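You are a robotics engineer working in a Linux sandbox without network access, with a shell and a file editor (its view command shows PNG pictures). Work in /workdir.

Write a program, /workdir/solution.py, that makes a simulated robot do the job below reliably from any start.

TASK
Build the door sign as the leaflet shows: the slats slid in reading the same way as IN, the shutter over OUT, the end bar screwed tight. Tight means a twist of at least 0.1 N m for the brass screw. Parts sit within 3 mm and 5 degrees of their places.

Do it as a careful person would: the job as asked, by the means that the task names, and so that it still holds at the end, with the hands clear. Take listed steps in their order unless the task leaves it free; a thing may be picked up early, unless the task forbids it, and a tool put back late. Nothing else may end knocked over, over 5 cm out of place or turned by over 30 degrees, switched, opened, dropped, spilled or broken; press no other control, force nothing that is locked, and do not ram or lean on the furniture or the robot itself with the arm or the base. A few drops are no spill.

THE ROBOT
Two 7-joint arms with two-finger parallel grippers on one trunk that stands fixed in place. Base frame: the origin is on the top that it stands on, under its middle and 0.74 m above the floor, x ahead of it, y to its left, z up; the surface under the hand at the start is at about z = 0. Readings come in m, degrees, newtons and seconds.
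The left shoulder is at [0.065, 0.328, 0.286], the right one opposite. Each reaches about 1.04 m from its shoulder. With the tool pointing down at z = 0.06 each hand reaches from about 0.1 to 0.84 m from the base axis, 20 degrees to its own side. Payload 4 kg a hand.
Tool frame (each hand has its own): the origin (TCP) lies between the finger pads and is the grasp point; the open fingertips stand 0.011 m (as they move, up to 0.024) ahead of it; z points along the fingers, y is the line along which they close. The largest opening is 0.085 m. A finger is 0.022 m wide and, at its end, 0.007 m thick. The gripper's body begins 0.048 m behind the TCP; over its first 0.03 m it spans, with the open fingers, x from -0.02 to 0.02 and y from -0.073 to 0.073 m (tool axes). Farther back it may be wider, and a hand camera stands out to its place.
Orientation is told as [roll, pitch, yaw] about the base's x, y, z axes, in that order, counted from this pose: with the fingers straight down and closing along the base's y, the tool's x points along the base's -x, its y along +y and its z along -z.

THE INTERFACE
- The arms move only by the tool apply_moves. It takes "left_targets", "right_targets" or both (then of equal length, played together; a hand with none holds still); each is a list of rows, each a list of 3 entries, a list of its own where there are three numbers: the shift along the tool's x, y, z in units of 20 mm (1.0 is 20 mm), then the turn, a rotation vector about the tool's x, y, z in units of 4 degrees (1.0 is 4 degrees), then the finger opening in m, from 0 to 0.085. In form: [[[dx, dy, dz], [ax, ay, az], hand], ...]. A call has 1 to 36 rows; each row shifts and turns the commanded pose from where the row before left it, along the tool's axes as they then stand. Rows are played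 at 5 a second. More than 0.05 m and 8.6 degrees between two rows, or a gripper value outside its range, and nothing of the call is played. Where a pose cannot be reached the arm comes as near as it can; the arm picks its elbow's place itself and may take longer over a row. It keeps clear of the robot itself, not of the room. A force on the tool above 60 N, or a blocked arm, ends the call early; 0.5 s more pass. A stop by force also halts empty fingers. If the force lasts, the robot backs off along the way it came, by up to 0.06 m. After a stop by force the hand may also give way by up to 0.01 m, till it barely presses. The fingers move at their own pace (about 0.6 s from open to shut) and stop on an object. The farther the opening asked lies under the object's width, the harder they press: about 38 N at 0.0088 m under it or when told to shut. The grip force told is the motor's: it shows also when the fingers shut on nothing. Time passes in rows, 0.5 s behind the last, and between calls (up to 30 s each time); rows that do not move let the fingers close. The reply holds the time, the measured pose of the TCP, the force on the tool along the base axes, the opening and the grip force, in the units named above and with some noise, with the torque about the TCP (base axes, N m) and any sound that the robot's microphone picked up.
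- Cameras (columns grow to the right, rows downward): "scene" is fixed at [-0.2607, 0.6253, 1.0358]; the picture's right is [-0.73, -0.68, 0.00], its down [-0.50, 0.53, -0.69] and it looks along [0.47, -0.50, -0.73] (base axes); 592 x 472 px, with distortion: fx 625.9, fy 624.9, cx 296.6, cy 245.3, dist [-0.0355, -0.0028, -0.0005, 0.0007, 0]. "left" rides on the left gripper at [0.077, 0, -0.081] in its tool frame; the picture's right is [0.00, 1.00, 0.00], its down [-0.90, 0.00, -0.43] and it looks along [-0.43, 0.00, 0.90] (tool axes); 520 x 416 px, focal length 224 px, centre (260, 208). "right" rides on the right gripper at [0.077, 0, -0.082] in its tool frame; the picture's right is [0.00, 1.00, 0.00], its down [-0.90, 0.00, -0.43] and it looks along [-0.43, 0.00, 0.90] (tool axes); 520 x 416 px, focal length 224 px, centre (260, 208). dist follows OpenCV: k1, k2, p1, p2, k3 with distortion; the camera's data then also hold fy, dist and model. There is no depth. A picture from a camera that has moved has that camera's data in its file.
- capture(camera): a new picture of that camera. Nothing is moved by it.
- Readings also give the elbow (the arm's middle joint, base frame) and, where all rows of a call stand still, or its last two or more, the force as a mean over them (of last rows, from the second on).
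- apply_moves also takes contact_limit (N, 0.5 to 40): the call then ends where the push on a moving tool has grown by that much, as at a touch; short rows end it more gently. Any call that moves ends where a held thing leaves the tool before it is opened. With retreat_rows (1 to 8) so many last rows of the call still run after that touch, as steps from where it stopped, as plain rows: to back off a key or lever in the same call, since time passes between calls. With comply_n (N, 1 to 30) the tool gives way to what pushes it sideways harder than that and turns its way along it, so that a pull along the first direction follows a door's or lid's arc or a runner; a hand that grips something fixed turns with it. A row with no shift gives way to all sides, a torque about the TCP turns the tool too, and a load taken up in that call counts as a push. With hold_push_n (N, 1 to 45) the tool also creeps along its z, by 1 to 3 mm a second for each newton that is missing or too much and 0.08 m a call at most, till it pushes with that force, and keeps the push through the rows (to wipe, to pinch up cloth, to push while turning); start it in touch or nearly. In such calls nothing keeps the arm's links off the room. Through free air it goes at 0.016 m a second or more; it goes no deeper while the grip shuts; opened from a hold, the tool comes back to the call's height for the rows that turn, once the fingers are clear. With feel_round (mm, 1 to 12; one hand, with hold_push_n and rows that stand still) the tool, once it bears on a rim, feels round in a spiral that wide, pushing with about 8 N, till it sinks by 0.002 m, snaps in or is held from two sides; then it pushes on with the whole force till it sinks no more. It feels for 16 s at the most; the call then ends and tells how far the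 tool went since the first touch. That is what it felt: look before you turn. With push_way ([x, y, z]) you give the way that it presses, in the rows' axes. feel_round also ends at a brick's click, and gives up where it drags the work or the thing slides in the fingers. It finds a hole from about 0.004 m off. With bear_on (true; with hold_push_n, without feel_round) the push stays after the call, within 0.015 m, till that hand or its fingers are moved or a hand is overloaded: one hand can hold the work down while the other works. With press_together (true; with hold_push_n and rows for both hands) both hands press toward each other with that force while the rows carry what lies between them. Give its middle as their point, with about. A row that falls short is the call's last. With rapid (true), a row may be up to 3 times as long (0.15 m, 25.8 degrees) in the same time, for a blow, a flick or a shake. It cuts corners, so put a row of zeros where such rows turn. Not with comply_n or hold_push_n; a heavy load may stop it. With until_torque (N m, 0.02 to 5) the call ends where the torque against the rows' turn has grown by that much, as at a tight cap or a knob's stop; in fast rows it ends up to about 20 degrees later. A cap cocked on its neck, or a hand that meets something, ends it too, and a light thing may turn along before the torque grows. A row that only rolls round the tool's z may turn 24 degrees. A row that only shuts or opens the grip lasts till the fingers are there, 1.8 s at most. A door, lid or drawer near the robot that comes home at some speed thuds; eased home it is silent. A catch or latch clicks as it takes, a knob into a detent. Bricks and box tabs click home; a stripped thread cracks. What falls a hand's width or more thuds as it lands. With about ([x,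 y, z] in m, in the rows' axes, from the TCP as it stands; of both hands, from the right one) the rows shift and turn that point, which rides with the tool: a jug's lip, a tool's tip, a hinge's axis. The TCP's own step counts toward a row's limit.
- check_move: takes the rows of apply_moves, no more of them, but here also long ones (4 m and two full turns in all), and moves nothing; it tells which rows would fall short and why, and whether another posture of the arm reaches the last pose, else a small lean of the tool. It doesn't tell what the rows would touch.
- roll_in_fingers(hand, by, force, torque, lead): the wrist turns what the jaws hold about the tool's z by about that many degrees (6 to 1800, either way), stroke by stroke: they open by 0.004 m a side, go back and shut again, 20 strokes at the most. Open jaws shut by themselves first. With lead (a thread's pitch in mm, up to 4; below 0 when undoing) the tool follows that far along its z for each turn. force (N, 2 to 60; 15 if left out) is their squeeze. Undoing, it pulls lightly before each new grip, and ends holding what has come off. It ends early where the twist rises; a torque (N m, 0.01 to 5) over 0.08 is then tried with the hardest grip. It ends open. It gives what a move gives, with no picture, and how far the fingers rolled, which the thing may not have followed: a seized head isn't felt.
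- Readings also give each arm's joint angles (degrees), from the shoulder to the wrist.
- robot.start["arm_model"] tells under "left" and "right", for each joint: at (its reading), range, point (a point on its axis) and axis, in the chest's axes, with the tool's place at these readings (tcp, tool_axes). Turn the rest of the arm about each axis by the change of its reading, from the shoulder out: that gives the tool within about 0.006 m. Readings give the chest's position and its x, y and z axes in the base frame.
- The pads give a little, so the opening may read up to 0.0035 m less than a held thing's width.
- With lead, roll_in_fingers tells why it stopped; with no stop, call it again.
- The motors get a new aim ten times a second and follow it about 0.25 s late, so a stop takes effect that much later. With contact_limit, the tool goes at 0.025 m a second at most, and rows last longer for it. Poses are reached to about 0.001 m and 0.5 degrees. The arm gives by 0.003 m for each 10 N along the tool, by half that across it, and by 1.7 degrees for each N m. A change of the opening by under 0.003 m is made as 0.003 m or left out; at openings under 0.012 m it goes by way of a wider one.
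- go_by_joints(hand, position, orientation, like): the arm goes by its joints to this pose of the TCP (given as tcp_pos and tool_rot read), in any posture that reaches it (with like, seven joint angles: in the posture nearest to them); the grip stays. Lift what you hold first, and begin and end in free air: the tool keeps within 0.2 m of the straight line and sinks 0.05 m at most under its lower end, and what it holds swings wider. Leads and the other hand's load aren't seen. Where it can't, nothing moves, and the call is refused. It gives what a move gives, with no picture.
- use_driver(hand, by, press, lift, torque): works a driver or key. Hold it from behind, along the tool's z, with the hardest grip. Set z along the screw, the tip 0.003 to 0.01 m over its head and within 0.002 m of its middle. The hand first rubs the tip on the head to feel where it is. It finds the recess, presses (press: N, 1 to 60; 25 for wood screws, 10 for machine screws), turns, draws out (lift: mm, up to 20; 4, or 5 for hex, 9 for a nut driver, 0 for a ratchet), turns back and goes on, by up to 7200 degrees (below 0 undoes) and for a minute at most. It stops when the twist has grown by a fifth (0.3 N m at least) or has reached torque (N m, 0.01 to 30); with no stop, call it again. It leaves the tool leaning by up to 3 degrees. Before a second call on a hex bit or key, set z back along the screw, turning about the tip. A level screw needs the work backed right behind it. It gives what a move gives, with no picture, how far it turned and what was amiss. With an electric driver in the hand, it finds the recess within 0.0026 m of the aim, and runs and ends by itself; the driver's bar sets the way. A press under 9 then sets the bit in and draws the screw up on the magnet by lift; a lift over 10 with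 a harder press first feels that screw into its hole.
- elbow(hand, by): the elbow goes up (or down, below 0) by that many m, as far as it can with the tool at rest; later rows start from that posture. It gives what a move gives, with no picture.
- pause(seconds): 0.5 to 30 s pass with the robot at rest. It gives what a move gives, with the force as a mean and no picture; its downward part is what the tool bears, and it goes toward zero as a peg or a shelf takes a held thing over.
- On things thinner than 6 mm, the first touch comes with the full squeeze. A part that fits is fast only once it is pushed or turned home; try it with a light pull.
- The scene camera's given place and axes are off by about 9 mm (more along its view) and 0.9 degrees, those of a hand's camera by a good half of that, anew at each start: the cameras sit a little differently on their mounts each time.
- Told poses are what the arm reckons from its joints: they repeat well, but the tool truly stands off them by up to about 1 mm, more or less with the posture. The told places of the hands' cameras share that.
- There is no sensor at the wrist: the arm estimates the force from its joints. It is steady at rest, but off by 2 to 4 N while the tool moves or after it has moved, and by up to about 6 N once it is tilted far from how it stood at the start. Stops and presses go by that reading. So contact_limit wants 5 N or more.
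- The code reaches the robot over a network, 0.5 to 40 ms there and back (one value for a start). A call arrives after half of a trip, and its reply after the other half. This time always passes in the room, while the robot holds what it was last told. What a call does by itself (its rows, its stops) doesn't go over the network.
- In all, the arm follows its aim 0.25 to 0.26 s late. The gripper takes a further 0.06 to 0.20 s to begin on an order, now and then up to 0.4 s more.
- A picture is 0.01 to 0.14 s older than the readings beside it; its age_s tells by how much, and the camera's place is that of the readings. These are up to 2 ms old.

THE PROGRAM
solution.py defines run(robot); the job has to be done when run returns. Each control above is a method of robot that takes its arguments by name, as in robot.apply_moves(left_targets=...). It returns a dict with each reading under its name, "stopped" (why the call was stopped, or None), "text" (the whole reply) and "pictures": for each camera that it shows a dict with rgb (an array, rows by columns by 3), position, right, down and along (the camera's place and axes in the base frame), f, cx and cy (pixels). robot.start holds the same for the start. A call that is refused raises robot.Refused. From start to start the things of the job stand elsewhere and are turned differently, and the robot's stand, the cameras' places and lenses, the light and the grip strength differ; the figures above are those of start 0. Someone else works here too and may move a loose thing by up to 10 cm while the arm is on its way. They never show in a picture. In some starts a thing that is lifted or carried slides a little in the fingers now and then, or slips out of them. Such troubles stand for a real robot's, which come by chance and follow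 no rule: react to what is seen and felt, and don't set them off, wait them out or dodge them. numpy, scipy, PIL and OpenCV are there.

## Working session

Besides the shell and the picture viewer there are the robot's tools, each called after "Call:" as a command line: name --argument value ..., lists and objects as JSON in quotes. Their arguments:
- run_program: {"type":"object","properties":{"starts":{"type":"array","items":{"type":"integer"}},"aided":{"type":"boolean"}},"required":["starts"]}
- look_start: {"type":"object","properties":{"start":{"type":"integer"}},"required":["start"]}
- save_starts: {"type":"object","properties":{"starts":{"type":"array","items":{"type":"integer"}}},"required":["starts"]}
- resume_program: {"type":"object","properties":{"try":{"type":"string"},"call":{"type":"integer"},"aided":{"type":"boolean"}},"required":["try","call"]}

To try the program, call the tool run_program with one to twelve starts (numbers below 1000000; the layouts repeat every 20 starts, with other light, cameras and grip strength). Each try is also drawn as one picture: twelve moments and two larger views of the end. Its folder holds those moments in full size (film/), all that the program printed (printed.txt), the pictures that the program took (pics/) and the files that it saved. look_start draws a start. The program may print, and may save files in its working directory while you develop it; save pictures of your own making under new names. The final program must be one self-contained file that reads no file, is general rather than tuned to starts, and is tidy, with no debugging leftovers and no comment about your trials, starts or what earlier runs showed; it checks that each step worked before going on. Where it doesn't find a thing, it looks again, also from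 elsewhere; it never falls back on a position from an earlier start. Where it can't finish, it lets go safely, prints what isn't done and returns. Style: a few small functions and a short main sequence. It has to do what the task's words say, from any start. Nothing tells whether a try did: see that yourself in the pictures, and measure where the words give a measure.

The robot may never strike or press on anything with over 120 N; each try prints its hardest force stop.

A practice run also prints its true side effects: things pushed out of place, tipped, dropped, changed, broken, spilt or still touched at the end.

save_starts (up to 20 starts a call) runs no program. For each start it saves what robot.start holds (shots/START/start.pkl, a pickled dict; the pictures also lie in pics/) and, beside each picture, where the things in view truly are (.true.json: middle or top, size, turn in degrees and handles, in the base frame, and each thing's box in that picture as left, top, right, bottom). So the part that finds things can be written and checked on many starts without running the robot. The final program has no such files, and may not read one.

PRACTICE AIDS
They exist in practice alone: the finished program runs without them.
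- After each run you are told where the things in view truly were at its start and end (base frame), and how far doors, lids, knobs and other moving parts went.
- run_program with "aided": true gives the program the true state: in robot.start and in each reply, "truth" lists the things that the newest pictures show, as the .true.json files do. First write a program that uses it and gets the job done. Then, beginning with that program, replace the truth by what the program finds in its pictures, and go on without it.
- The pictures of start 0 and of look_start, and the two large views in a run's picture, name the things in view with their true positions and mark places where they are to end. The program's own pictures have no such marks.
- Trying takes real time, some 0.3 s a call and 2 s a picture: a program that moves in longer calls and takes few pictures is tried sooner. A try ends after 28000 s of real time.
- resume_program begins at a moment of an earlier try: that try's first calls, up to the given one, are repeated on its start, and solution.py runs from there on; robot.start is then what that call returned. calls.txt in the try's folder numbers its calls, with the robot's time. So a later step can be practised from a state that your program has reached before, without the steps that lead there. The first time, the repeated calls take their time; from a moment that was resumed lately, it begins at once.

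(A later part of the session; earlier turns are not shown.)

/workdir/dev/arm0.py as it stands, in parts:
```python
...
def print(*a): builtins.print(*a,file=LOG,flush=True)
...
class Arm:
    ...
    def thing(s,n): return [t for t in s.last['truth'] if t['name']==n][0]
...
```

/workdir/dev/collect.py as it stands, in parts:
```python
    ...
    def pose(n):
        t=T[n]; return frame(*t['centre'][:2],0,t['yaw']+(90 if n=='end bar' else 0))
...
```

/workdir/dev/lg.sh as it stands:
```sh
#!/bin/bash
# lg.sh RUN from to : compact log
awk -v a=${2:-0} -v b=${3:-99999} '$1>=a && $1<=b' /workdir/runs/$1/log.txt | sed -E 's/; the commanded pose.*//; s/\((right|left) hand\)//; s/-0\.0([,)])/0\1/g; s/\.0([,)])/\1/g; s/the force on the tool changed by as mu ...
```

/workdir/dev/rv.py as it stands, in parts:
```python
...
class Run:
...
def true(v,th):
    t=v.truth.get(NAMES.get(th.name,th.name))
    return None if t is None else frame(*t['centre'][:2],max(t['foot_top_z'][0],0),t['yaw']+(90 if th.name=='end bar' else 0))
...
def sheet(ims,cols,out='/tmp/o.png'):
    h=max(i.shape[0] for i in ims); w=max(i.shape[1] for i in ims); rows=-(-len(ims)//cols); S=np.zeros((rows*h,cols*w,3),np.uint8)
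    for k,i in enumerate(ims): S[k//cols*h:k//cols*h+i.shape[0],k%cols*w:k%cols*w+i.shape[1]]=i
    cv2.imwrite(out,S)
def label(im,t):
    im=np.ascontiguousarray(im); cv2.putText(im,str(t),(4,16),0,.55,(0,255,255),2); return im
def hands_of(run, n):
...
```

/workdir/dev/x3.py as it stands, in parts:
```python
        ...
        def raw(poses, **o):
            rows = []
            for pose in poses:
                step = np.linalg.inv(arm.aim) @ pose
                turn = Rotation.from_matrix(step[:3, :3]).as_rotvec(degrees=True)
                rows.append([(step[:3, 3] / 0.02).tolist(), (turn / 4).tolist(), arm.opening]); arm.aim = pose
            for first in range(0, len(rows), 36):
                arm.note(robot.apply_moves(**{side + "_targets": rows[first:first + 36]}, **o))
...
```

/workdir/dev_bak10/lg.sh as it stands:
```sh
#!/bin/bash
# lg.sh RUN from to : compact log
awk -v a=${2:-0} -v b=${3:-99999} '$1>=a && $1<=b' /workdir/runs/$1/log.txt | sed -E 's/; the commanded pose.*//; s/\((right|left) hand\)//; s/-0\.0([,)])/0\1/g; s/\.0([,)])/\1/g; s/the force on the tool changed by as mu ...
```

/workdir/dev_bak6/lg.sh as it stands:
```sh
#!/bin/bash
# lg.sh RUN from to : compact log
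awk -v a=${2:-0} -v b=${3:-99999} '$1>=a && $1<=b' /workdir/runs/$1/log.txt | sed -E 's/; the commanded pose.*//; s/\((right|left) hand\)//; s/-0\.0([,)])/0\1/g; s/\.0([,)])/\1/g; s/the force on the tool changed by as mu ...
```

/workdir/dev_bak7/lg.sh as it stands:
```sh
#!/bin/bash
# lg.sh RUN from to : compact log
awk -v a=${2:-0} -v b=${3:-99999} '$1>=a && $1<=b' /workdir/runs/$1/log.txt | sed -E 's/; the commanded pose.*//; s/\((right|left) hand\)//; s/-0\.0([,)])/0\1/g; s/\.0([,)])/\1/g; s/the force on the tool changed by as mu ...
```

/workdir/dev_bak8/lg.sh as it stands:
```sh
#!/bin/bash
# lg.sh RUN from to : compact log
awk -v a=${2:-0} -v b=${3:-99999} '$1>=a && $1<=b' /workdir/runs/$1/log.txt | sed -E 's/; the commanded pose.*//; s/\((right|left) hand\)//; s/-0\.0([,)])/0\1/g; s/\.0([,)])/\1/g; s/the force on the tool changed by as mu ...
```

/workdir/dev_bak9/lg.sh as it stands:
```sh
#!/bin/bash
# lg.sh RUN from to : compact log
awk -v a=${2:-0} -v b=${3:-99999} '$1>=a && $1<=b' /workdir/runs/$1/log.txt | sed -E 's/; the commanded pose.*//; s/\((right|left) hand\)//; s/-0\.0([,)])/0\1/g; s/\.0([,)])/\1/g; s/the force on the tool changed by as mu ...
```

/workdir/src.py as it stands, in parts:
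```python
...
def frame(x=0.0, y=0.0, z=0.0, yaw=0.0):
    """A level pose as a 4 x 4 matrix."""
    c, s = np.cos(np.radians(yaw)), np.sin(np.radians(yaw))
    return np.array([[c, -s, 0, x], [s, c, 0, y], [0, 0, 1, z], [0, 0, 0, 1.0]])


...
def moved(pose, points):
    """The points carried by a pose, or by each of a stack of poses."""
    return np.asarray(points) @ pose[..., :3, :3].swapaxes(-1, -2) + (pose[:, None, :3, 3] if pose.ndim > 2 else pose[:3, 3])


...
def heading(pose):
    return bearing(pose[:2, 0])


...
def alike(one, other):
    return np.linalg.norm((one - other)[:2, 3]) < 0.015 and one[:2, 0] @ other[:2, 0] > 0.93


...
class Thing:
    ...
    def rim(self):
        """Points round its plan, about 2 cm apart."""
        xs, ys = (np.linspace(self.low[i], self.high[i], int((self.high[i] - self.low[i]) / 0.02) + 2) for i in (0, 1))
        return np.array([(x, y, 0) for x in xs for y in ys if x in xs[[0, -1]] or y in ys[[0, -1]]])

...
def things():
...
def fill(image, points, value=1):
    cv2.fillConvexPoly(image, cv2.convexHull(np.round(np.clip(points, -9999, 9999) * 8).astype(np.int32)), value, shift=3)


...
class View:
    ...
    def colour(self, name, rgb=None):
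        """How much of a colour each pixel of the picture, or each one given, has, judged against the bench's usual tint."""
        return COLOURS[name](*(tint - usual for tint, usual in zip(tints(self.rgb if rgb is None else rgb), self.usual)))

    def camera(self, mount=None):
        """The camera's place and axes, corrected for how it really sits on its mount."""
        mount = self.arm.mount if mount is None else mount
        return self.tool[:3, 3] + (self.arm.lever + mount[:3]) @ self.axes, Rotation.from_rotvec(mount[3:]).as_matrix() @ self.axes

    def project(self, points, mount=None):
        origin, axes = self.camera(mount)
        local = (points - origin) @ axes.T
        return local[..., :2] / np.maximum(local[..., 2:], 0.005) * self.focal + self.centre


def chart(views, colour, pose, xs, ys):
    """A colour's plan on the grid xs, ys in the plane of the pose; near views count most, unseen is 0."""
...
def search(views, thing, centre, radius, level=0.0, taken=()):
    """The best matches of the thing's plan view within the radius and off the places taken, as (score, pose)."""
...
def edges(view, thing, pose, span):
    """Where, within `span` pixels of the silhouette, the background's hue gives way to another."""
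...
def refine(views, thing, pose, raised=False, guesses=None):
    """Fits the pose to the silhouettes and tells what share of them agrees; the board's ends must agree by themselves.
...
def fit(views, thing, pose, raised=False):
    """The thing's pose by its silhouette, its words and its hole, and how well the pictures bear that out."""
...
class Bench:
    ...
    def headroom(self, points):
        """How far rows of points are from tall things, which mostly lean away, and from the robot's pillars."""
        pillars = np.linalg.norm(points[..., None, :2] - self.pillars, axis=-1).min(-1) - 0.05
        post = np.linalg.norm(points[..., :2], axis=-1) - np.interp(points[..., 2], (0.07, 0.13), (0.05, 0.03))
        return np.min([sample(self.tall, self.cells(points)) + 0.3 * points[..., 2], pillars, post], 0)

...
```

View /tmp/o.png

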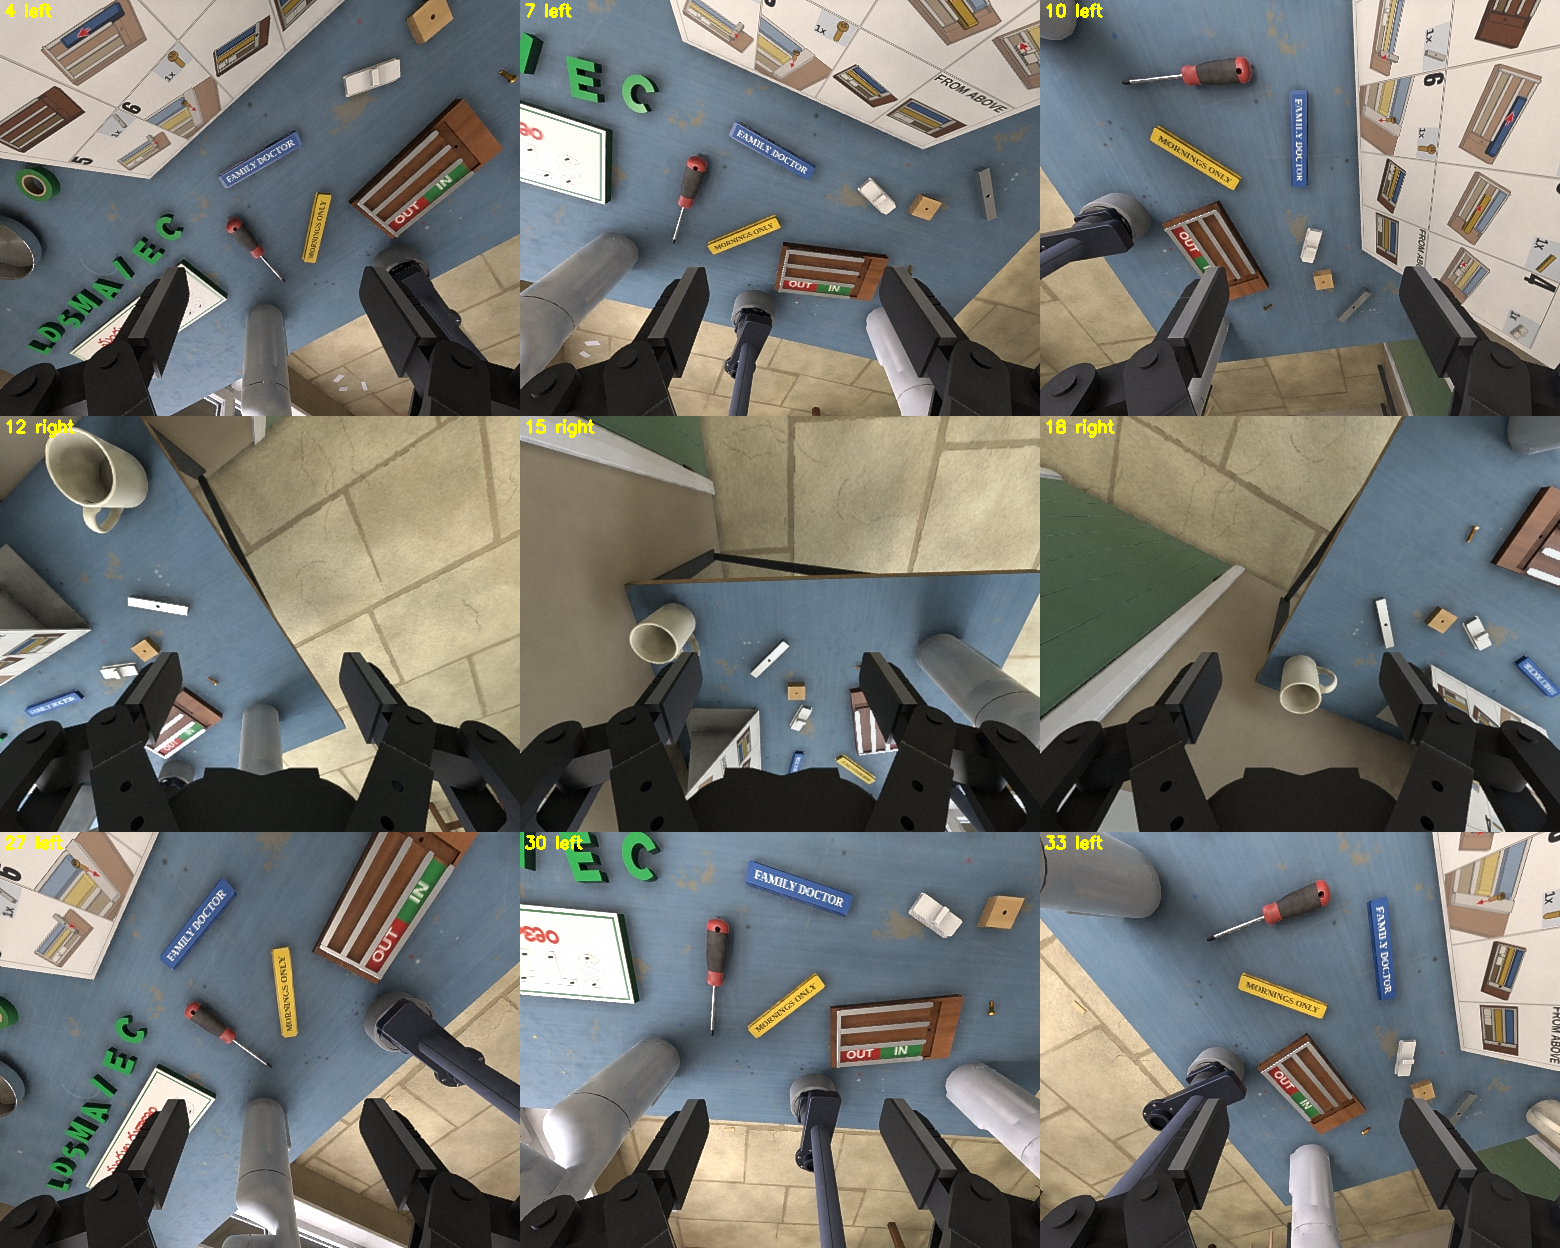

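```bash
cd /workdir; cat > /tmp/a.py <<'E'
import sys; sys.path.insert(0,'/workdir/dev')
from rv import *
for d in sorted(glob.glob('/workdir/runs/06[45]*')):
    R=Run(os.path.basename(d)); views=[R[v['n']] for v in R.V[:6]]
    b=things()[0]; T=true(views[-1],b)
    out=[]
    for score,rough in search(views,b,np.array([.3,0]),.85)[:3]:
        e=np.linalg.inv(T)@rough
        sh=[fit(views,b,g)[1] for g in rough@np.array([frame(),*b.doubts])] if score>.12 else []
        out.append('%.2f%s %s'%(score,'*' if alike(T,rough) or np.linalg.norm(e[:2,3])<.03 else '',np.round(sh,2).tolist()))
    print(d[-3:],' | '.join(out),flush=True)
E
python3 /tmp/a.py
```

```text
100 0.46* [0.37, 0.39, 0.38] | 0.31 [0.38, 0.38, 0.21] | 0.28 [0.1, 0.1, 0.17]
101 0.76* [0.78, 0.79, 0.79] | 0.39 [0.13, 0.78, 0.17] | 0.29* [0.79, 0.23, 0.78]
102 0.51* [0.63, 0.63, 0.62] | 0.33* [0.63, 0.63, 0.15] | 0.30 [0.17, 0.21, 0.23]
106 0.61* [0.39, 0.39, 0.39] | 0.35* [0.39, 0.39, 0.15] | 0.28 [0.34, 0.34, 0.29]
107 0.48* [0.46, 0.45, 0.45] | 0.33 [0.23, 0.18, 0.27] | 0.31 [0.19, 0.12, 0.21]
109 0.42* [0.26, 0.38, 0.27] | 0.28* [0.4, 0.38, 0.38] | 0.27 [0.26, 0.25, 0.24]
110 0.62* [0.47, 0.47, 0.47] | 0.34 [0.47, 0.47, 0.14] | 0.29 [0.09, 0.1, 0.14]
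114 0.58* [0.47, 0.48, 0.48] | 0.33* [0.48, 0.47, 0.19] | 0.27* [0.47, 0.47, 0.48]
115 0.62* [0.43, 0.43, 0.43] | 0.38* [0.43, 0.43, 0.15] | 0.28 [0.19, 0.14, 0.18]
116 0.69* [0.4, 0.4, 0.4] | 0.43 [0.4, 0.4, 0.13] | 0.30 [0.4, 0.16, 0.4]
118 0.58* [0.3, 0.29, 0.31] | 0.36 [0.3, 0.3, 0.14] | 0.30* [0.27, 0.35, 0.3]
119 0.51* [0.45, 0.45, 0.44] | 0.31 [0.23, 0.16, 0.2] | 0.29 [0.43, 0.44, 0.15]
120 0.61* [0.5, 0.5, 0.5] | 0.32 [0.49, 0.5, 0.26] | 0.27 [0.47, 0.49, 0.4]
122 0.50* [0.44, 0.45, 0.44] | 0.31* [0.45, 0.45, 0.17] | 0.28 [0.17, 0.18, 0.17]
123 0.41* [0.48, 0.48, 0.5] | 0.27 [0.12, 0.11, 0.15] | 0.26* [0.5, 0.49, 0.12]
124 0.61* [0.48, 0.48, 0.48] | 0.36 [0.47, 0.48, 0.11] | 0.29* [0.34, 0.34, 0.35]
125 0.28* [0.35, 0.36, 0.35] | 0.26 [0.09, 0.12, 0.1] | 0.24 [0.33, 0.38, 0.32]
127 0.55* [0.43, 0.39, 0.43] | 0.33 [0.42, 0.42, 0.22] | 0.33 [0.19, 0.19, 0.21]
128 0.45* [0.35, 0.36, 0.35] | 0.32 [0.37, 0.35, 0.37] | 0.28 [0.16, 0.17, 0.13]
131 0.64* [0.44, 0.42, 0.43] | 0.39* [0.43, 0.43, 0.2] | 0.28 [0.43, 0.44, 0.43]
132 0.42* [0.46, 0.47, 0.47] | 0.33* [0.47, 0.46, 0.29] | 0.27 [0.2, 0.2, 0.2]
133 0.68* [0.52, 0.54, 0.53] | 0.29 [0.11, 0.11, 0.1] | 0.29* [0.3, 0.53, 0.3]
136 0.66* [0.45, 0.44, 0.46] | 0.41 [0.46, 0.44, 0.15] | 0.29 [0.14, 0.13, 0.14]
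137 0.56* [0.4, 0.41, 0.41] | 0.33* [0.41, 0.41, 0.13] | 0.32 [0.15, 0.17, 0.15]
```

```bash
cd /workdir; cat > /tmp/b.py <<'E'
import sys; sys.path.insert(0,'/workdir/dev')
from rv import *
def parts(views,thing,pose,level=0):
    step=.002; ticks=np.arange(-.14,.14,step)
    P=[(thing.colour, thing.solids)] + [(colour, [mark]) for colour, mark in thing.marks]
    bench,*layers=[chart(views,c,pose@frame(z=thing.top),ticks,ticks) for c,_ in [('bench',0)]+P]
    masks=np.zeros((len(P),len(ticks),len(ticks)),np.float32)
    for m,(_,solids) in zip(masks,P):
        for pts in solids: fill(m,(pts[:,:2]-ticks[0])/step)
    gap=cv2.distanceTransform((1-masks[0]).astype(np.uint8),cv2.DIST_L2,3)*step
    ring=(gap>.004)&(gap<.013)
    return np.round([np.minimum(1-layers[0],bench)[ring].mean()]+[l[m>0].mean() for l,m in zip(layers,masks)],2), np.dstack([bench,layers[0],layers[1] if len(layers)>1 else 0*bench])
if __name__=='__main__':
  for d in sorted(glob.glob('/workdir/runs/06[45]*')):
    R=Run(os.path.basename(d)); views=[R[v['n']] for v in R.V[:6]]
    b=things()[0]; T=true(views[-1],b)
    out=[]
    for score,rough in search(views,b,np.array([.3,0]),.85)[:4]:
        e=np.linalg.inv(T)@rough
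        if np.linalg.norm(e[:2,3])>.06 or not out: out.append('%.2f%s %s'%(score,'*' if np.linalg.norm(e[:2,3])<.03 else '',parts(views,b,rough)[0].astype(float).round(2).tolist()))
    print(d[-3:],' | '.join(out),flush=True)
E
python3 /tmp/b.py
```

```text
100 0.46* [0.68, 0.98, 0.98, 0.49] | 0.28 [0.99, 0.25, 0.0, 0.63]
101 0.76* [0.94, 1.0, 0.99, 0.49] | 0.29 [0.97, 0.25, 0.0, 0.7]
102 0.51* [0.78, 0.97, 0.94, 0.61] | 0.30 [0.76, 0.71, 0.85, 0.0] | 0.29 [0.79, 0.38, 1.0, 0.0]
106 0.61* [0.88, 0.98, 0.98, 0.44] | 0.27 [1.0, 0.25, 0.0, 0.58]
107 0.48* [0.75, 0.98, 0.97, 0.44] | 0.33 [0.91, 0.35, 0.0, 0.86] | 0.31 [0.9, 0.38, 0.0, 0.8] | 0.31 [0.95, 0.33, 0.0, 0.67]
109 0.42* [0.77, 0.91, 0.86, 0.38] | 0.26 [0.78, 0.34, 0.93, 0.0]
110 0.62* [0.78, 0.97, 0.93, 0.56] | 0.29 [0.98, 0.28, 0.0, 0.61] | 0.27 [0.74, 0.64, 0.79, 0.0]
114 0.58* [0.81, 0.99, 0.97, 0.52] | 0.26 [0.78, 0.62, 0.72, 0.0]
115 0.62* [0.84, 0.98, 0.98, 0.54] | 0.28 [0.81, 0.65, 0.46, 0.15] | 0.26 [0.78, 0.57, 0.74, 0.0]
116 0.69* [0.86, 0.97, 0.92, 0.59] | 0.28 [0.78, 0.66, 0.79, 0.0]
118 0.58* [0.8, 0.98, 0.96, 0.61] | 0.30 [0.82, 0.55, 0.8, 0.0]
119 0.51* [0.76, 0.97, 0.94, 0.38] | 0.31 [0.97, 0.29, 0.0, 0.72]
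120 0.61* [0.78, 0.97, 0.95, 0.54] | 0.26 [0.8, 0.24, 1.0, 0.0]
122 0.50* [0.76, 0.96, 0.97, 0.63] | 0.28 [0.77, 0.71, 0.75, 0.0] | 0.27 [0.78, 0.38, 0.98, 0.0]
123 0.41* [0.68, 0.97, 0.98, 0.47] | 0.27 [0.96, 0.28, 0.0, 0.62] | 0.24 [0.77, 0.24, 0.98, 0.0]
124 0.61* [0.84, 0.97, 0.98, 0.51] | 0.27 [0.78, 0.32, 0.96, 0.0]
125 0.28* [0.61, 0.95, 0.84, 0.21] | 0.26 [0.91, 0.17, 0.0, 0.77] | 0.24 [0.96, 0.4, 0.39, 0.0]
127 0.55* [0.8, 0.97, 0.91, 0.41] | 0.33 [0.99, 0.34, 0.0, 0.65] | 0.31 [0.89, 0.34, 0.0, 0.89]
128 0.45* [0.76, 0.99, 0.99, 0.34] | 0.28 [0.82, 0.56, 0.71, 0.0]
131 0.64* [0.86, 0.96, 0.95, 0.53] | 0.27 [0.82, 0.23, 0.98, 0.0]
132 0.42* [0.72, 0.97, 0.93, 0.37] | 0.27 [0.82, 0.56, 0.66, 0.0] | 0.27 [0.78, 0.34, 0.95, 0.0]
133 0.68* [0.87, 0.98, 0.97, 0.54] | 0.29 [0.82, 0.33, 0.98, 0.0] | 0.28 [1.0, 0.25, 0.0, 0.6]
136 0.66* [0.78, 0.98, 0.96, 0.61] | 0.29 [0.76, 0.67, 0.8, 0.0]
137 0.56* [0.8, 0.96, 0.98, 0.46] | 0.32 [0.96, 0.31, 0.0, 0.76]
```

```bash
cd /workdir; cat > /tmp/a.py <<'E'
import sys; sys.path.insert(0,'/workdir/dev'); sys.path.insert(0,'/tmp')
from rv import *
from b import parts
def survey_views(R):
    k=next((i for i,v in enumerate(R.V) if v['poses']['name slat'] is not None),len(R.V))
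    views=[R[v['n']] for v in R.V[:k]]
    last={}
    for v in R.V[k:k+400]:
        last.setdefault(v['side'],v['mount'])
    for v in views: v.arm.mount=last.get(v.arm.side,v.arm.mount)
    return [v for v in views if v.arm.side in last or True],R.V[min(k,len(R.V)-1)]
if __name__=='__main__':
  R=Run('065_start124'); views,_=survey_views(R); s=things()[5]; T=true(views[-1],s)
  for v in views: 
    if v.arm.side=='left': v.arm.mount=np.array([-3.879, 0.835, -4.664, -5.856, -3.838, -4.185])/1e3
  print(len(views),T[:2,3])
  for sc,p in search(views,s,T[:2,3],.55): print(sc,p[:2,3],heading(p),[fit(views,s,g)[1] for g in p@np.array([frame(),*s.doubts])] if np.linalg.norm((p-T)[:2,3])<.03 else '')
  ims=[]
  for v in views:
    u=v.project(T[:3,3]).astype(int)
    if 15<u[0]<505 and 15<u[1]<400:
        im=v.raw[u[1]-15:u[1]+15,u[0]-15:u[0]+15,::-1]; c=np.dstack([v.colour('brass')[u[1]-15:u[1]+15,u[0]-15:u[0]+15]*255]*3).astype(np.uint8)
        ims.append(label(cv2.resize(np.vstack([im,c]),None,fx=6,fy=6,interpolation=0),'%d %s %.2f c%d'%(v.n,v.arm.side[0],np.linalg.norm(v.camera()[0]-T[:3,3]),v.clear[u[1],u[0]])))
  sheet(ims,8)
E
python3 /tmp/a.py
```

```text
16 [ 0.4 -0.2]
0.66113704 [ 0.4 -0.2] 108.0 [np.float64(0.0), np.float64(0.0)]
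0.61050105 [ 0.4 -0.6] 96.00000000000001 
0.52386516 [ 0.5 -0.4] 180.0 
0.48581183 [ 0.4 -0.5] -90.00000000000001 
```

View /tmp/o.png

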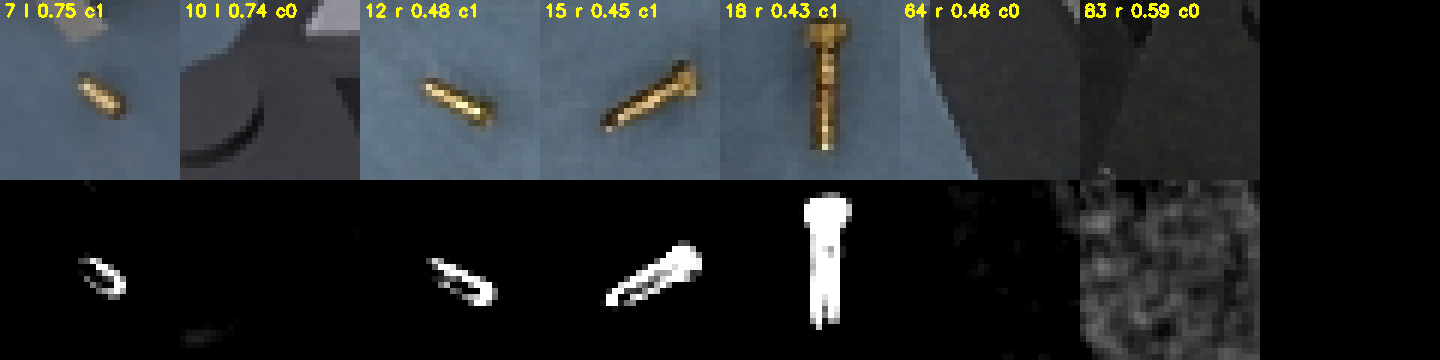

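```bash
cd /workdir; cp /tmp/a.py /tmp/sv.py; cat > /tmp/c.py <<'E'
import sys; sys.path.insert(0,'/workdir/dev'); sys.path.insert(0,'/tmp')
from rv import *
from sv import survey_views
np.set_printoptions(precision=3)
R=Run('065_start124'); views,_=survey_views(R); s=things()[5]; T=true(views[-1],s)
for v in views: 
    if v.arm.side=='left': v.arm.mount=np.array([-3.879, 0.835, -4.664, -5.856, -3.838, -4.185])/1e3
sc,p=search(views,s,T[:2,3],.55)[0]
print(p[:3,3],heading(p),T[:3,3],heading(T))
for g in (p,p@s.doubts[0]):
  for v in views:
    try: pts,nr,seen=edges(v,s,g,6)
    except Exception as e: print(v.n,'exc'); continue
    if len(pts): print(v.n,len(pts),np.isnan(seen).sum(),np.round(seen-(v.project(moved(g,pts))*nr).sum(1),1))
  q,sh=refine(views,s,g); print(q[:3,3],heading(q),sh)
E
python3 /tmp/c.py
```

```text
[ 0.354 -0.235  0.   ] 108.0 [ 0.352 -0.223  0.   ] 44.0
7 6 0 [-0.5 -0.5 -0.5  2.2  2.5  2.5]
12 9 0 [0.5 0.5 0.5 0.2 0.2 0.8 1.  1.  1. ]
15 14 0 [-0.2 -0.5  0.8  0.2  0.2  0.2  0.   0.   0.5  0.5  0.5  0.5  0.5  0.8]
18 18 0 [0.  0.  0.  0.  0.  0.  0.  0.2 0.2 0.2 0.5 0.5 0.5 0.5 0.5 0.5 0.5 0.8]
[ 0.366 -0.265  0.   ] 115.93083810607676 0.0
7 4 0 [-0.2 -0.5  2.8  2. ]
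12 8 0 [0.8 0.5 0.2 0.  0.8 0.8 0.5 1. ]
15 14 0 [-2.  -0.2  1.8  0.8  0.5  0.2  0.  -0.2  1.   0.8  0.5  0.5  0.2  0.2]
18 18 0 [-1.  -1.8  0.8  0.8  0.5  0.5  0.5  0.5  0.5  1.2  1.2  0.2  0.2  0.2  0.   0.   0.   0. ]
[ 0.338 -0.178  0.   ] -74.99192562176718 0.0
```

```bash
cd /workdir; W=190 dev/lg.sh 065_start123 170 260 | head -40; echo; W=200 dev/lg.sh 065_start122 560 780 | head -70
```

```text
170 276 follow [v170] OK s0.82 (173.9,134.9,0,-98.2) true(-0.1,0.1,12,0.2) tilt0
170 276 inspect 0.0593 0 -> v170 na(-20.1,35.5,22,0) ho(-20.2,0.2,22,0)
170 276 start_in_track shutter -0.03575 0.0005
170 276 bring shutter [[(105.5,-35.8,44.5,180)]] None
170 276 pick R shutter (0,0,28,0)
173 281 locate [v173] shutter [0.401, -0.045] 0.13 OK (400.8,-44.3,0,158.1) true(-0.8,1.5,11,-0.1) tilt0
173 281 confirm v173 shutter OK s0.78 (400.8,-44.3,0,158.1) true(-0.8,1.5,11,-0.1) tilt0
175 282 confirm v175 shutter OK s0.64 (400.9,-45.5,0,157.7) true(-0.3,0.4,11,0.3) tilt0
178 286 confirm v178 shutter OK s0.73 (401.8,-44.2,0,159) true(-0.5,0.7,11,-1) tilt0
178 286 close_on R shutter (0,0,28,0) OK w25.2 f37.8
178 286 pick OK 
178 286 carry R (120.7,15.7,44.5,81.8)
182 292 find shutter
193 303 follow [v185,v189,v193] OK s0.78 (173.5,134.8,0,-97.8) true(-0.3,0.5,12,-0.2) tilt0
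193 303 locate [v185,v189,v193] shutter [0.12, 0.015] 0.25 0.22 True OK (119.6,12.2,9.4,80.8 p17) true(0.2,0.2,12,-0.9 p-17) tilt18
193 303 carry NO 
193 303 bring -> [R,(105.5,-35.8,16.5,180)] 
193 303 bring shutter [[(105.5,-35.8,44.5,180)]] None
193 303 shift shutter [800] -> [0.8949,L,(0,0,28,180),(143.5,-75.2,0,90)] 
193 303 pick L shutter (0,0,28,180)
199 317 elbow right [-45, -17, 34, 136, 11, 59, -108] 
208 332 confirm v208 shutter OK s0.86 (120.5,12.1,9.5,81.2 p17) true(0.1,1.1,12,-1.3 p-17) tilt18
208 332 pick NO 
208 332 bring -> [L,(105.5,-35.8,16.5,0)] 
208 332 bring shutter [[(105.5,-35.8,44.5,180)]] None
208 332 shift shutter [800] -> [0.5675,L,(-13.5,0,28,180),(143.5,-45.2,0,180)] 
208 332 pick L shutter (-13.5,0,28,180)
210 333 confirm v210 shutter OK s0.93 (120.4,12.7,9.6,81.0 p17) true(-0.5,0.9,12,-1.2 p-17) tilt18
210 333 pick NO 
210 333 bring -> [L,(119,-35.8,16.5,0)] 
210 333 bring shutter [[(105.5,-35.8,44.5,180)]] None
210 333 shift shutter [800] -> [0.6307,L,(27,0,28,180),(143.5,-45.2,0,0)] 
210 333 pick L shutter (27,0,28,180)
212 334 confirm v212 shutter OK s0.73 (120.7,11.3,9.2,81.1 p17) true(0.9,1.4,12,-1.2 p-17) tilt18
212 334 pick NO 
212 334 bring -> [L,(78.5,-35.8,16.5,0)] 
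212 334 bring shutter [[(105.5,-35.8,44.5,180)]] None
212 334 shift shutter [800] -> [0.4696,L,(-13.5,0,28,180),(173.5,-45.2,0,0)] 
212 334 pick L shutter (-13.5,0,28,180)
214 336 confirm v214 shutter OK s0.90 (120.6,12.9,9.7,81.1 p17) true(-0.7,1,12,-1.2 p-17) tilt18

560 939 roll 0.0 xyz [0.2045, 0.1279, 0.0553] q7 75.9 the grip shut on nothing
563 950 roll 180.0 xyz [0.2033, 0.128, 0.0527] q7 -73.4 
569 967 roll 180.0 xyz [0.2042, 0.1266, 0.0512] q7 -76.6 
573 975 elbow right [61, 43, -18, 98, 18, 42, 67] 
576 1036 roll 128.0 xyz [0.2036, 0.1287, 0.0514] q7 37.8 the twist at the wrist rose to the torque asked for
579 1061 roll 3.0 xyz [0.2042, 0.1278, 0.0515] q7 59.9 the twist at the wrist rose to the torque asked for
583 1066 elbow right [55, 38, -15, 89, 11, 54, 105] 
584 1066 follow [v584] OK s0.84 (133.8,131.5,0,-2.7) true(0.1,0.5,12,-0.3) tilt0
584 1066 inspect 0.07 0 -> v584 na(-19.9,35,22,0) ho(-19,0,21,0) sh(-60.1,-37.2,27,-180) en(70.1,-0.3,18,-90) sc(70.1,-0.3,17,-43)
584 1066 tighten screwdriver
584 1066 bring screwdriver None
584 1066 shift screwdriver [595] -> [0.8848,L,(-45,0,27.5,180),(343.8,251.5,0,150)] 
584 1066 pick L screwdriver (-45,0,27.5,180)
589 1076 NEAR leaflet -1 point 5 (60,-505,220,-180)
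593 1085 elbow right [-58, -15, 25, 135, 7, 59, -102] 
603 1101 locate [v603] screwdriver [0.352, 0.271] 0.13 OK (351.8,271.3,0,119.9) true(1.9,-0.2,15,1.1) tilt0
603 1101 confirm v603 screwdriver OK s0.78 (351.8,271.3,0,119.9) true(1.9,-0.2,15,1.1) tilt0
605 1103 confirm v605 screwdriver OK s0.75 (351.6,271.5,0,119.9) true(1.6,-0.2,15,1.1) tilt0
608 1106 confirm v608 screwdriver OK s0.54 (351.3,270.8,0,119.4) true(2.5,0,15,0.6) tilt1
608 1106 close_on L screwdriver (-45,0,27.5,180) OK w33.2 f34.4
608 1106 pick OK 
608 1106 lay L (343.8,251.5,0,150)
608 1106 carry L (382.2,229.4,27.3,-30)
611 1111 find screwdriver
622 1122 follow [v614,v618,v622] OK s0.78 (133.3,131.6,0,-3.3) true(0.7,0.4,12,0.3) tilt0
622 1122 locate [v614,v618,v622] screwdriver [0.381, 0.229] 0.25 0.22 True NO (381.3,229.2,0,119.4) true(77.3,-21.4,13,49.6) tilt79
622 1122 posture left [57, 14, 49, 116, -13, 55, -104]
630 1132 posture left [38, 11, 46, 119, -10, 53, -47]
634 1136 follow [v626,v630,v634] OK s0.67 (133.1,131.5,0,-2.5) true(0.9,0.5,12,-0.5) tilt0
634 1136 locate [v626,v630,v634] screwdriver [0.381, 0.329] 0.25 0.22 True NO (381.3,229.2,0,119.4) true(77.3,-21.4,13,49.6) tilt79
634 1136 posture left [47, 13, 57, 119, -14, 54, -102]
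634 1136 route [[-0.05, 0, 0, 0, 0.0],False]
647 1153 follow [v639,v643,v647] OK s0.76 (131.8,131.9,0,-3.1) true(2.1,0.3,12,0.1) tilt0
647 1153 locate [v639,v643,v647] screwdriver [0.481, 0.229] 0.25 0.22 True NO (381.3,229.2,0,119.4) true(77.3,-21.4,13,49.6) tilt79
647 1153 posture left [50, 30, 56, 100, -28, 65, -93]
660 1171 follow [v652,v656,v660] NO s0.55 (131.8,131.9,0,-3.1) true(2.1,0.3,12,0.1) tilt0
660 1171 locate [v652,v656,v660] screwdriver [0.281, 0.229] 0.25 0.22 True NO (381.3,229.2,0,119.4) true(77.3,-21.4,13,49.6) tilt79
673 1187 follow [v665,v669,v673] OK s0.89 (133.5,131.9,0,-3.3) true(0.5,0.2,12,0.3) tilt0
673 1187 locate [v665,v669,v673] screwdriver [0.381, 0.129] 0.25 0.22 True NO (381.3,229.2,0,119.4) true(77.3,-21.4,13,49.6) tilt79
685 1202 follow [v677,v681,v685] OK s0.69 (132.1,130.2,0,-3.2) true(1.8,1.9,12,0.2) tilt0
685 1202 locate [v677,v681,v685] screwdriver [0.181, 0.429] 0.25 0.22 True NO (381.3,229.2,0,119.4) true(77.3,-21.4,13,49.6) tilt79
685 1202 route [[-0.1, 0, 0, 0, 0.0],False]
694 1219 NEAR leaflet 11 point 4 (581.3,29.2,200,30)
702 1226 follow [v693,v698,v702] OK s0.60 (136,143.2,0,-9.4) true(-0.1,-11.4,12,6.4) tilt0
702 1226 locate [v693,v698,v702] screwdriver [0.581, 0.029] 0.25 0.22 True NO (381.3,229.2,0,119.4) true(77.3,-21.4,13,49.6) tilt79
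702 1226 route [[-0.05, 0, 0, 0, 0.0],False]
715 1243 follow [v707,v711,v715] OK s0.71 (134.5,132.7,0,-3.3) true(-0.5,-0.7,12,0.3) tilt0
715 1243 locate [v707,v711,v715] screwdriver [0.181, 0.029] 0.25 0.22 True NO (381.3,229.2,0,119.4) true(77.3,-21.4,13,49.6) tilt79
715 1243 route [[-0.05, 0, 0, 0, 0.0],False]
729 1261 follow [v721,v725,v729] NO s0.00 (134.5,132.7,0,-3.3) true(-0.5,-0.7,12,0.3) tilt0
729 1261 locate [v721,v725,v729] screwdriver [0.381, 0.529] 0.25 0.22 True NO (381.3,229.2,0,119.4) true(77.3,-21.4,13,49.6) tilt79
729 1261 posture left [11, 23, 58, 110, -23, 59, -95]
729 1261 route [[-0.16, 0, 0, 0, 0.0],False]
743 1278 follow [v735,v739,v743] NO s0.00 (134.5,132.7,0,-3.3) true(-0.5,-0.7,12,0.3) tilt0
743 1278 locate [v735,v739,v743] screwdriver [0.681, 0.229] 0.25 0.22 True NO (381.3,229.2,0,119.4) true(77.3,-21.4,13,49.6) tilt79
743 1278 route [[-0.05, 0, 0, 0, 0.0],False]
747 1285 route [[-0.05, 0, 0, 0, 0.0],False]
751 1289 follow [v747,v751] OK s0.80 (134.2,135.6,0,-3.8) true(0,-3.6,12,0.8) tilt0
751 1289 locate [v747,v751] screwdriver [0.381, -0.071] 0.25 0.22 True NO (381.3,229.2,0,119.4) true(77.3,-21.4,13,49.6) tilt79
751 1289 route [[-0.1, 0, 0, 0, 0.0],False]
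763 1305 route [[0.05, 0, 0, 0, 0.0],False]
767 1309 follow [v758,v763,v767] OK s0.74 (132.9,130,0,-3.4) true(1,2,12,0.4) tilt0
767 1309 locate [v758,v763,v767] screwdriver [-0.019, 0.229] 0.25 0.22 True NO (381.3,229.2,0,119.4) true(77.3,-21.4,13,49.6) tilt79
773 1324 END na(-19.9,35,22,0) ho(-19,0,21,0) sh(-60.1,-37.2,27,-180) en(70.1,-0.3,18,-90) sc(70.1,-0.3,17,-43)
```

```bash
cd /workdir; python3 - <<'E'
import sys; sys.path.insert(0,'/workdir/dev')
from rv import *
R=Run('065_start122'); Q=Run('065_start123')
sheet([label(R[n].raw[...,::-1].copy(),n) for n in (614,618,622)]+[label(Q[n].raw[...,::-1].copy(),n) for n in (189,208,210)],3)
E
```

```text
(no output)
```

View /tmp/o.png

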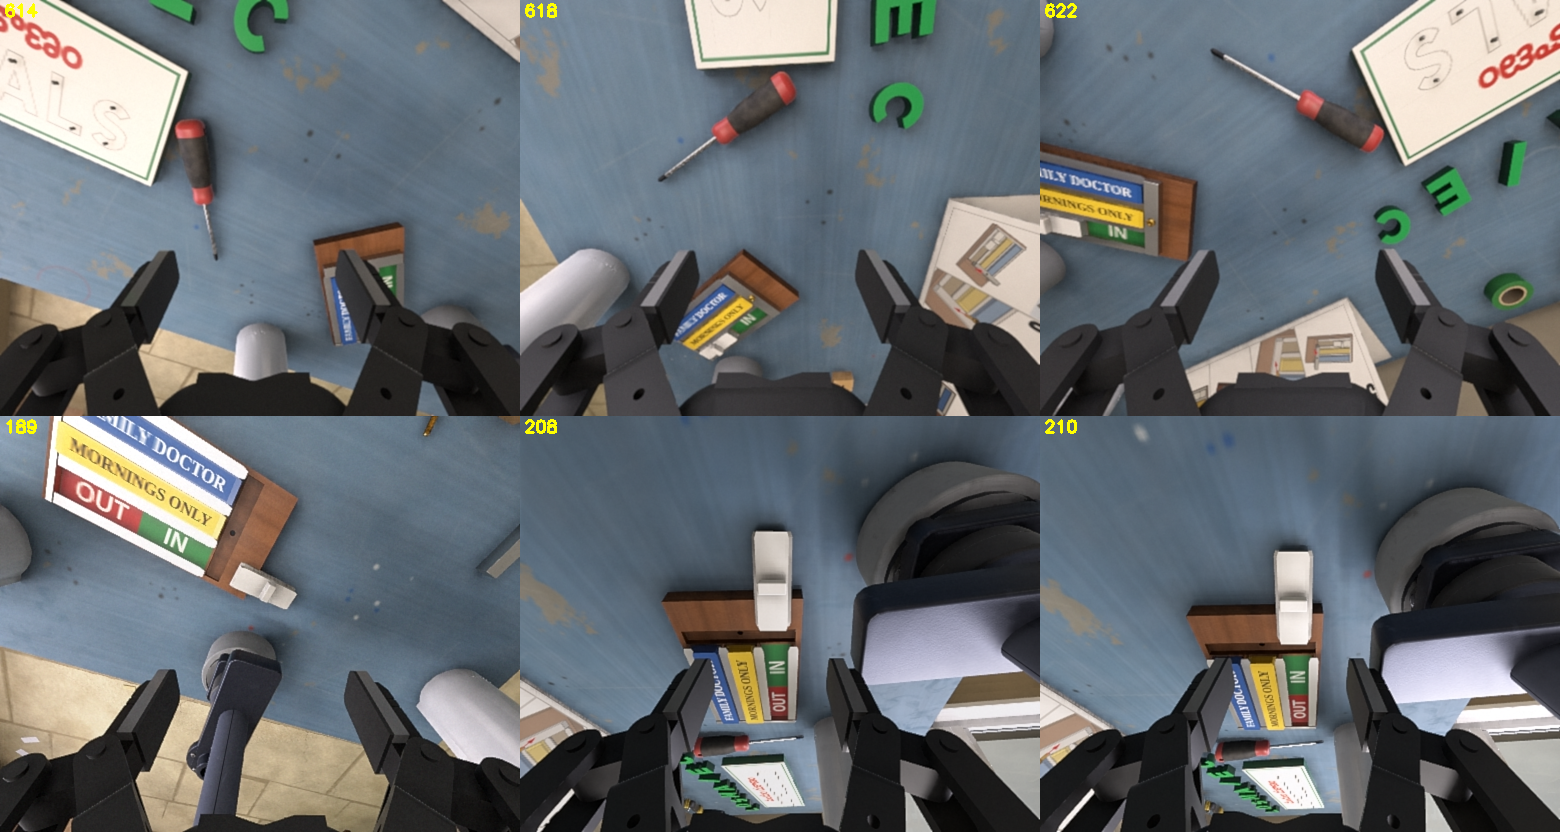

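```bash
cd /workdir; W=200 dev/lg.sh 065_start122 440 480 | head -40; cat > /tmp/c.py <<'E'
import sys; sys.path.insert(0,'/workdir/dev'); sys.path.insert(0,'/tmp')
from rv import *
from b import parts
np.set_printoptions(precision=3)
R=Run('065_start122'); h=hands_of('065_start122',622); d=h.things[6]; views=[R[n] for n in (614,618,622)]
for sc,p in search(views,d,np.array([.381,.229]),.25): print(sc,p[:2,3],heading(p),h.bench.headroom(moved(p,d.rim()[None])).min(),fit(views,d,p)[1],parts(views,d,p)[0])
for run in ('065_start122','064_start102'):
    R=Run(run); print({(tuple(v['truth']['leaflet']['centre']),v['truth']['leaflet']['yaw']) for v in R.V})
E
python3 /tmp/c.py
```

```text
440 668 route [[-0.1, -16, 0, 0, 0.0],False]
445 676 locate [v445] screw [0.001, -0.091] 0.13 OK (3.3,-90,0,67.9) true(0,-0.6,4,0.1) tilt82
445 676 confirm v445 screw OK s0.92 (3.4,-90.2,0,68.3) true(0.1,-0.5,4,-0.3) tilt82
447 678 confirm v447 screw OK s0.91 (3.8,-89.6,0,68.7) true(-0.5,-0.5,4,-0.7) tilt82
450 681 confirm v450 screw NO s0.20 (3.9,-89.6,0,68.7) true(-0.5,-0.3,4,-0.7) tilt82
450 681 close_on R screw (0,0,26.3,180) OK w10.8 f33.7
450 681 pick OK 
450 681 lay R (164.3,249.8,0,150)
450 681 carry R (164.6,249.6,26.1,-30)
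450 681 route [[-0.1, -28, 0, 63.815, 0.0],True]
460 702 carry OK 
464 707 bring -> [R,(67.9,-3.6,41.9,60.0 p32)] 
464 707 bring screw [7] 0.026
464 707 pick R screw (-11.5,0,25,0.0 p50)
464 707 route [[0, -8, 0, 0, 0.0],False]
469 715 WALL right 83 [20, 68, -67, 96, 34, 28, 47]
470 720 elbow right [46, 47, -14, 98, -59, 39, 123] 
472 721 locate [v472] screw [0.164, 0.25] 0.13 OK (164.3,248.9,0,148.1) true(-1.3,0,4,61.9) tilt82
472 721 confirm v472 screw OK s0.89 (164.1,248.8,0,148.2) true(-1.4,-0.1,4,61.8) tilt82
474 722 confirm v474 screw OK s0.88 (162.9,249.3,0,147.3) true(-2.6,-0.2,4,62.7) tilt82
477 725 confirm v477 screw NO s0.15 (163,249.4,0,147.3) true(-2.6,-0.1,4,62.7) tilt82
477 725 close_on R screw (-11.5,0,25,0.0 p50) OK w10.4 f34.1
477 725 pick OK 
477 725 carry R (224.2,125.2,0,88.3)
477 725 route [[0.05, 0, 0, 0, 0.0],False]
0.5550799 [0.365 0.309] 162.0 -0.003375000087544322 0.7326923076923076 [0.9  0.81 0.69 0.81 0.56]
0.31386366 [0.461 0.277] -18.000000000000014 -0.00937500037252903 0.2106164383561644 [0.75 0.74 0.86 0.56 0.17]
0.3046012 [0.393 0.301] -23.999999999999996 -0.0007062500808387995 0.15 [0.81 0.43 0.   0.77 0.73]
0.24280892 [0.289 0.333] 162.0 0.03521979600191116 0.10816326530612246 [0.94 0.3  0.79 0.   0.02]
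{((0.425, -0.185, 0.133), -135.0)}
{((0.425, -0.185, 0.133), -135.0)}
```

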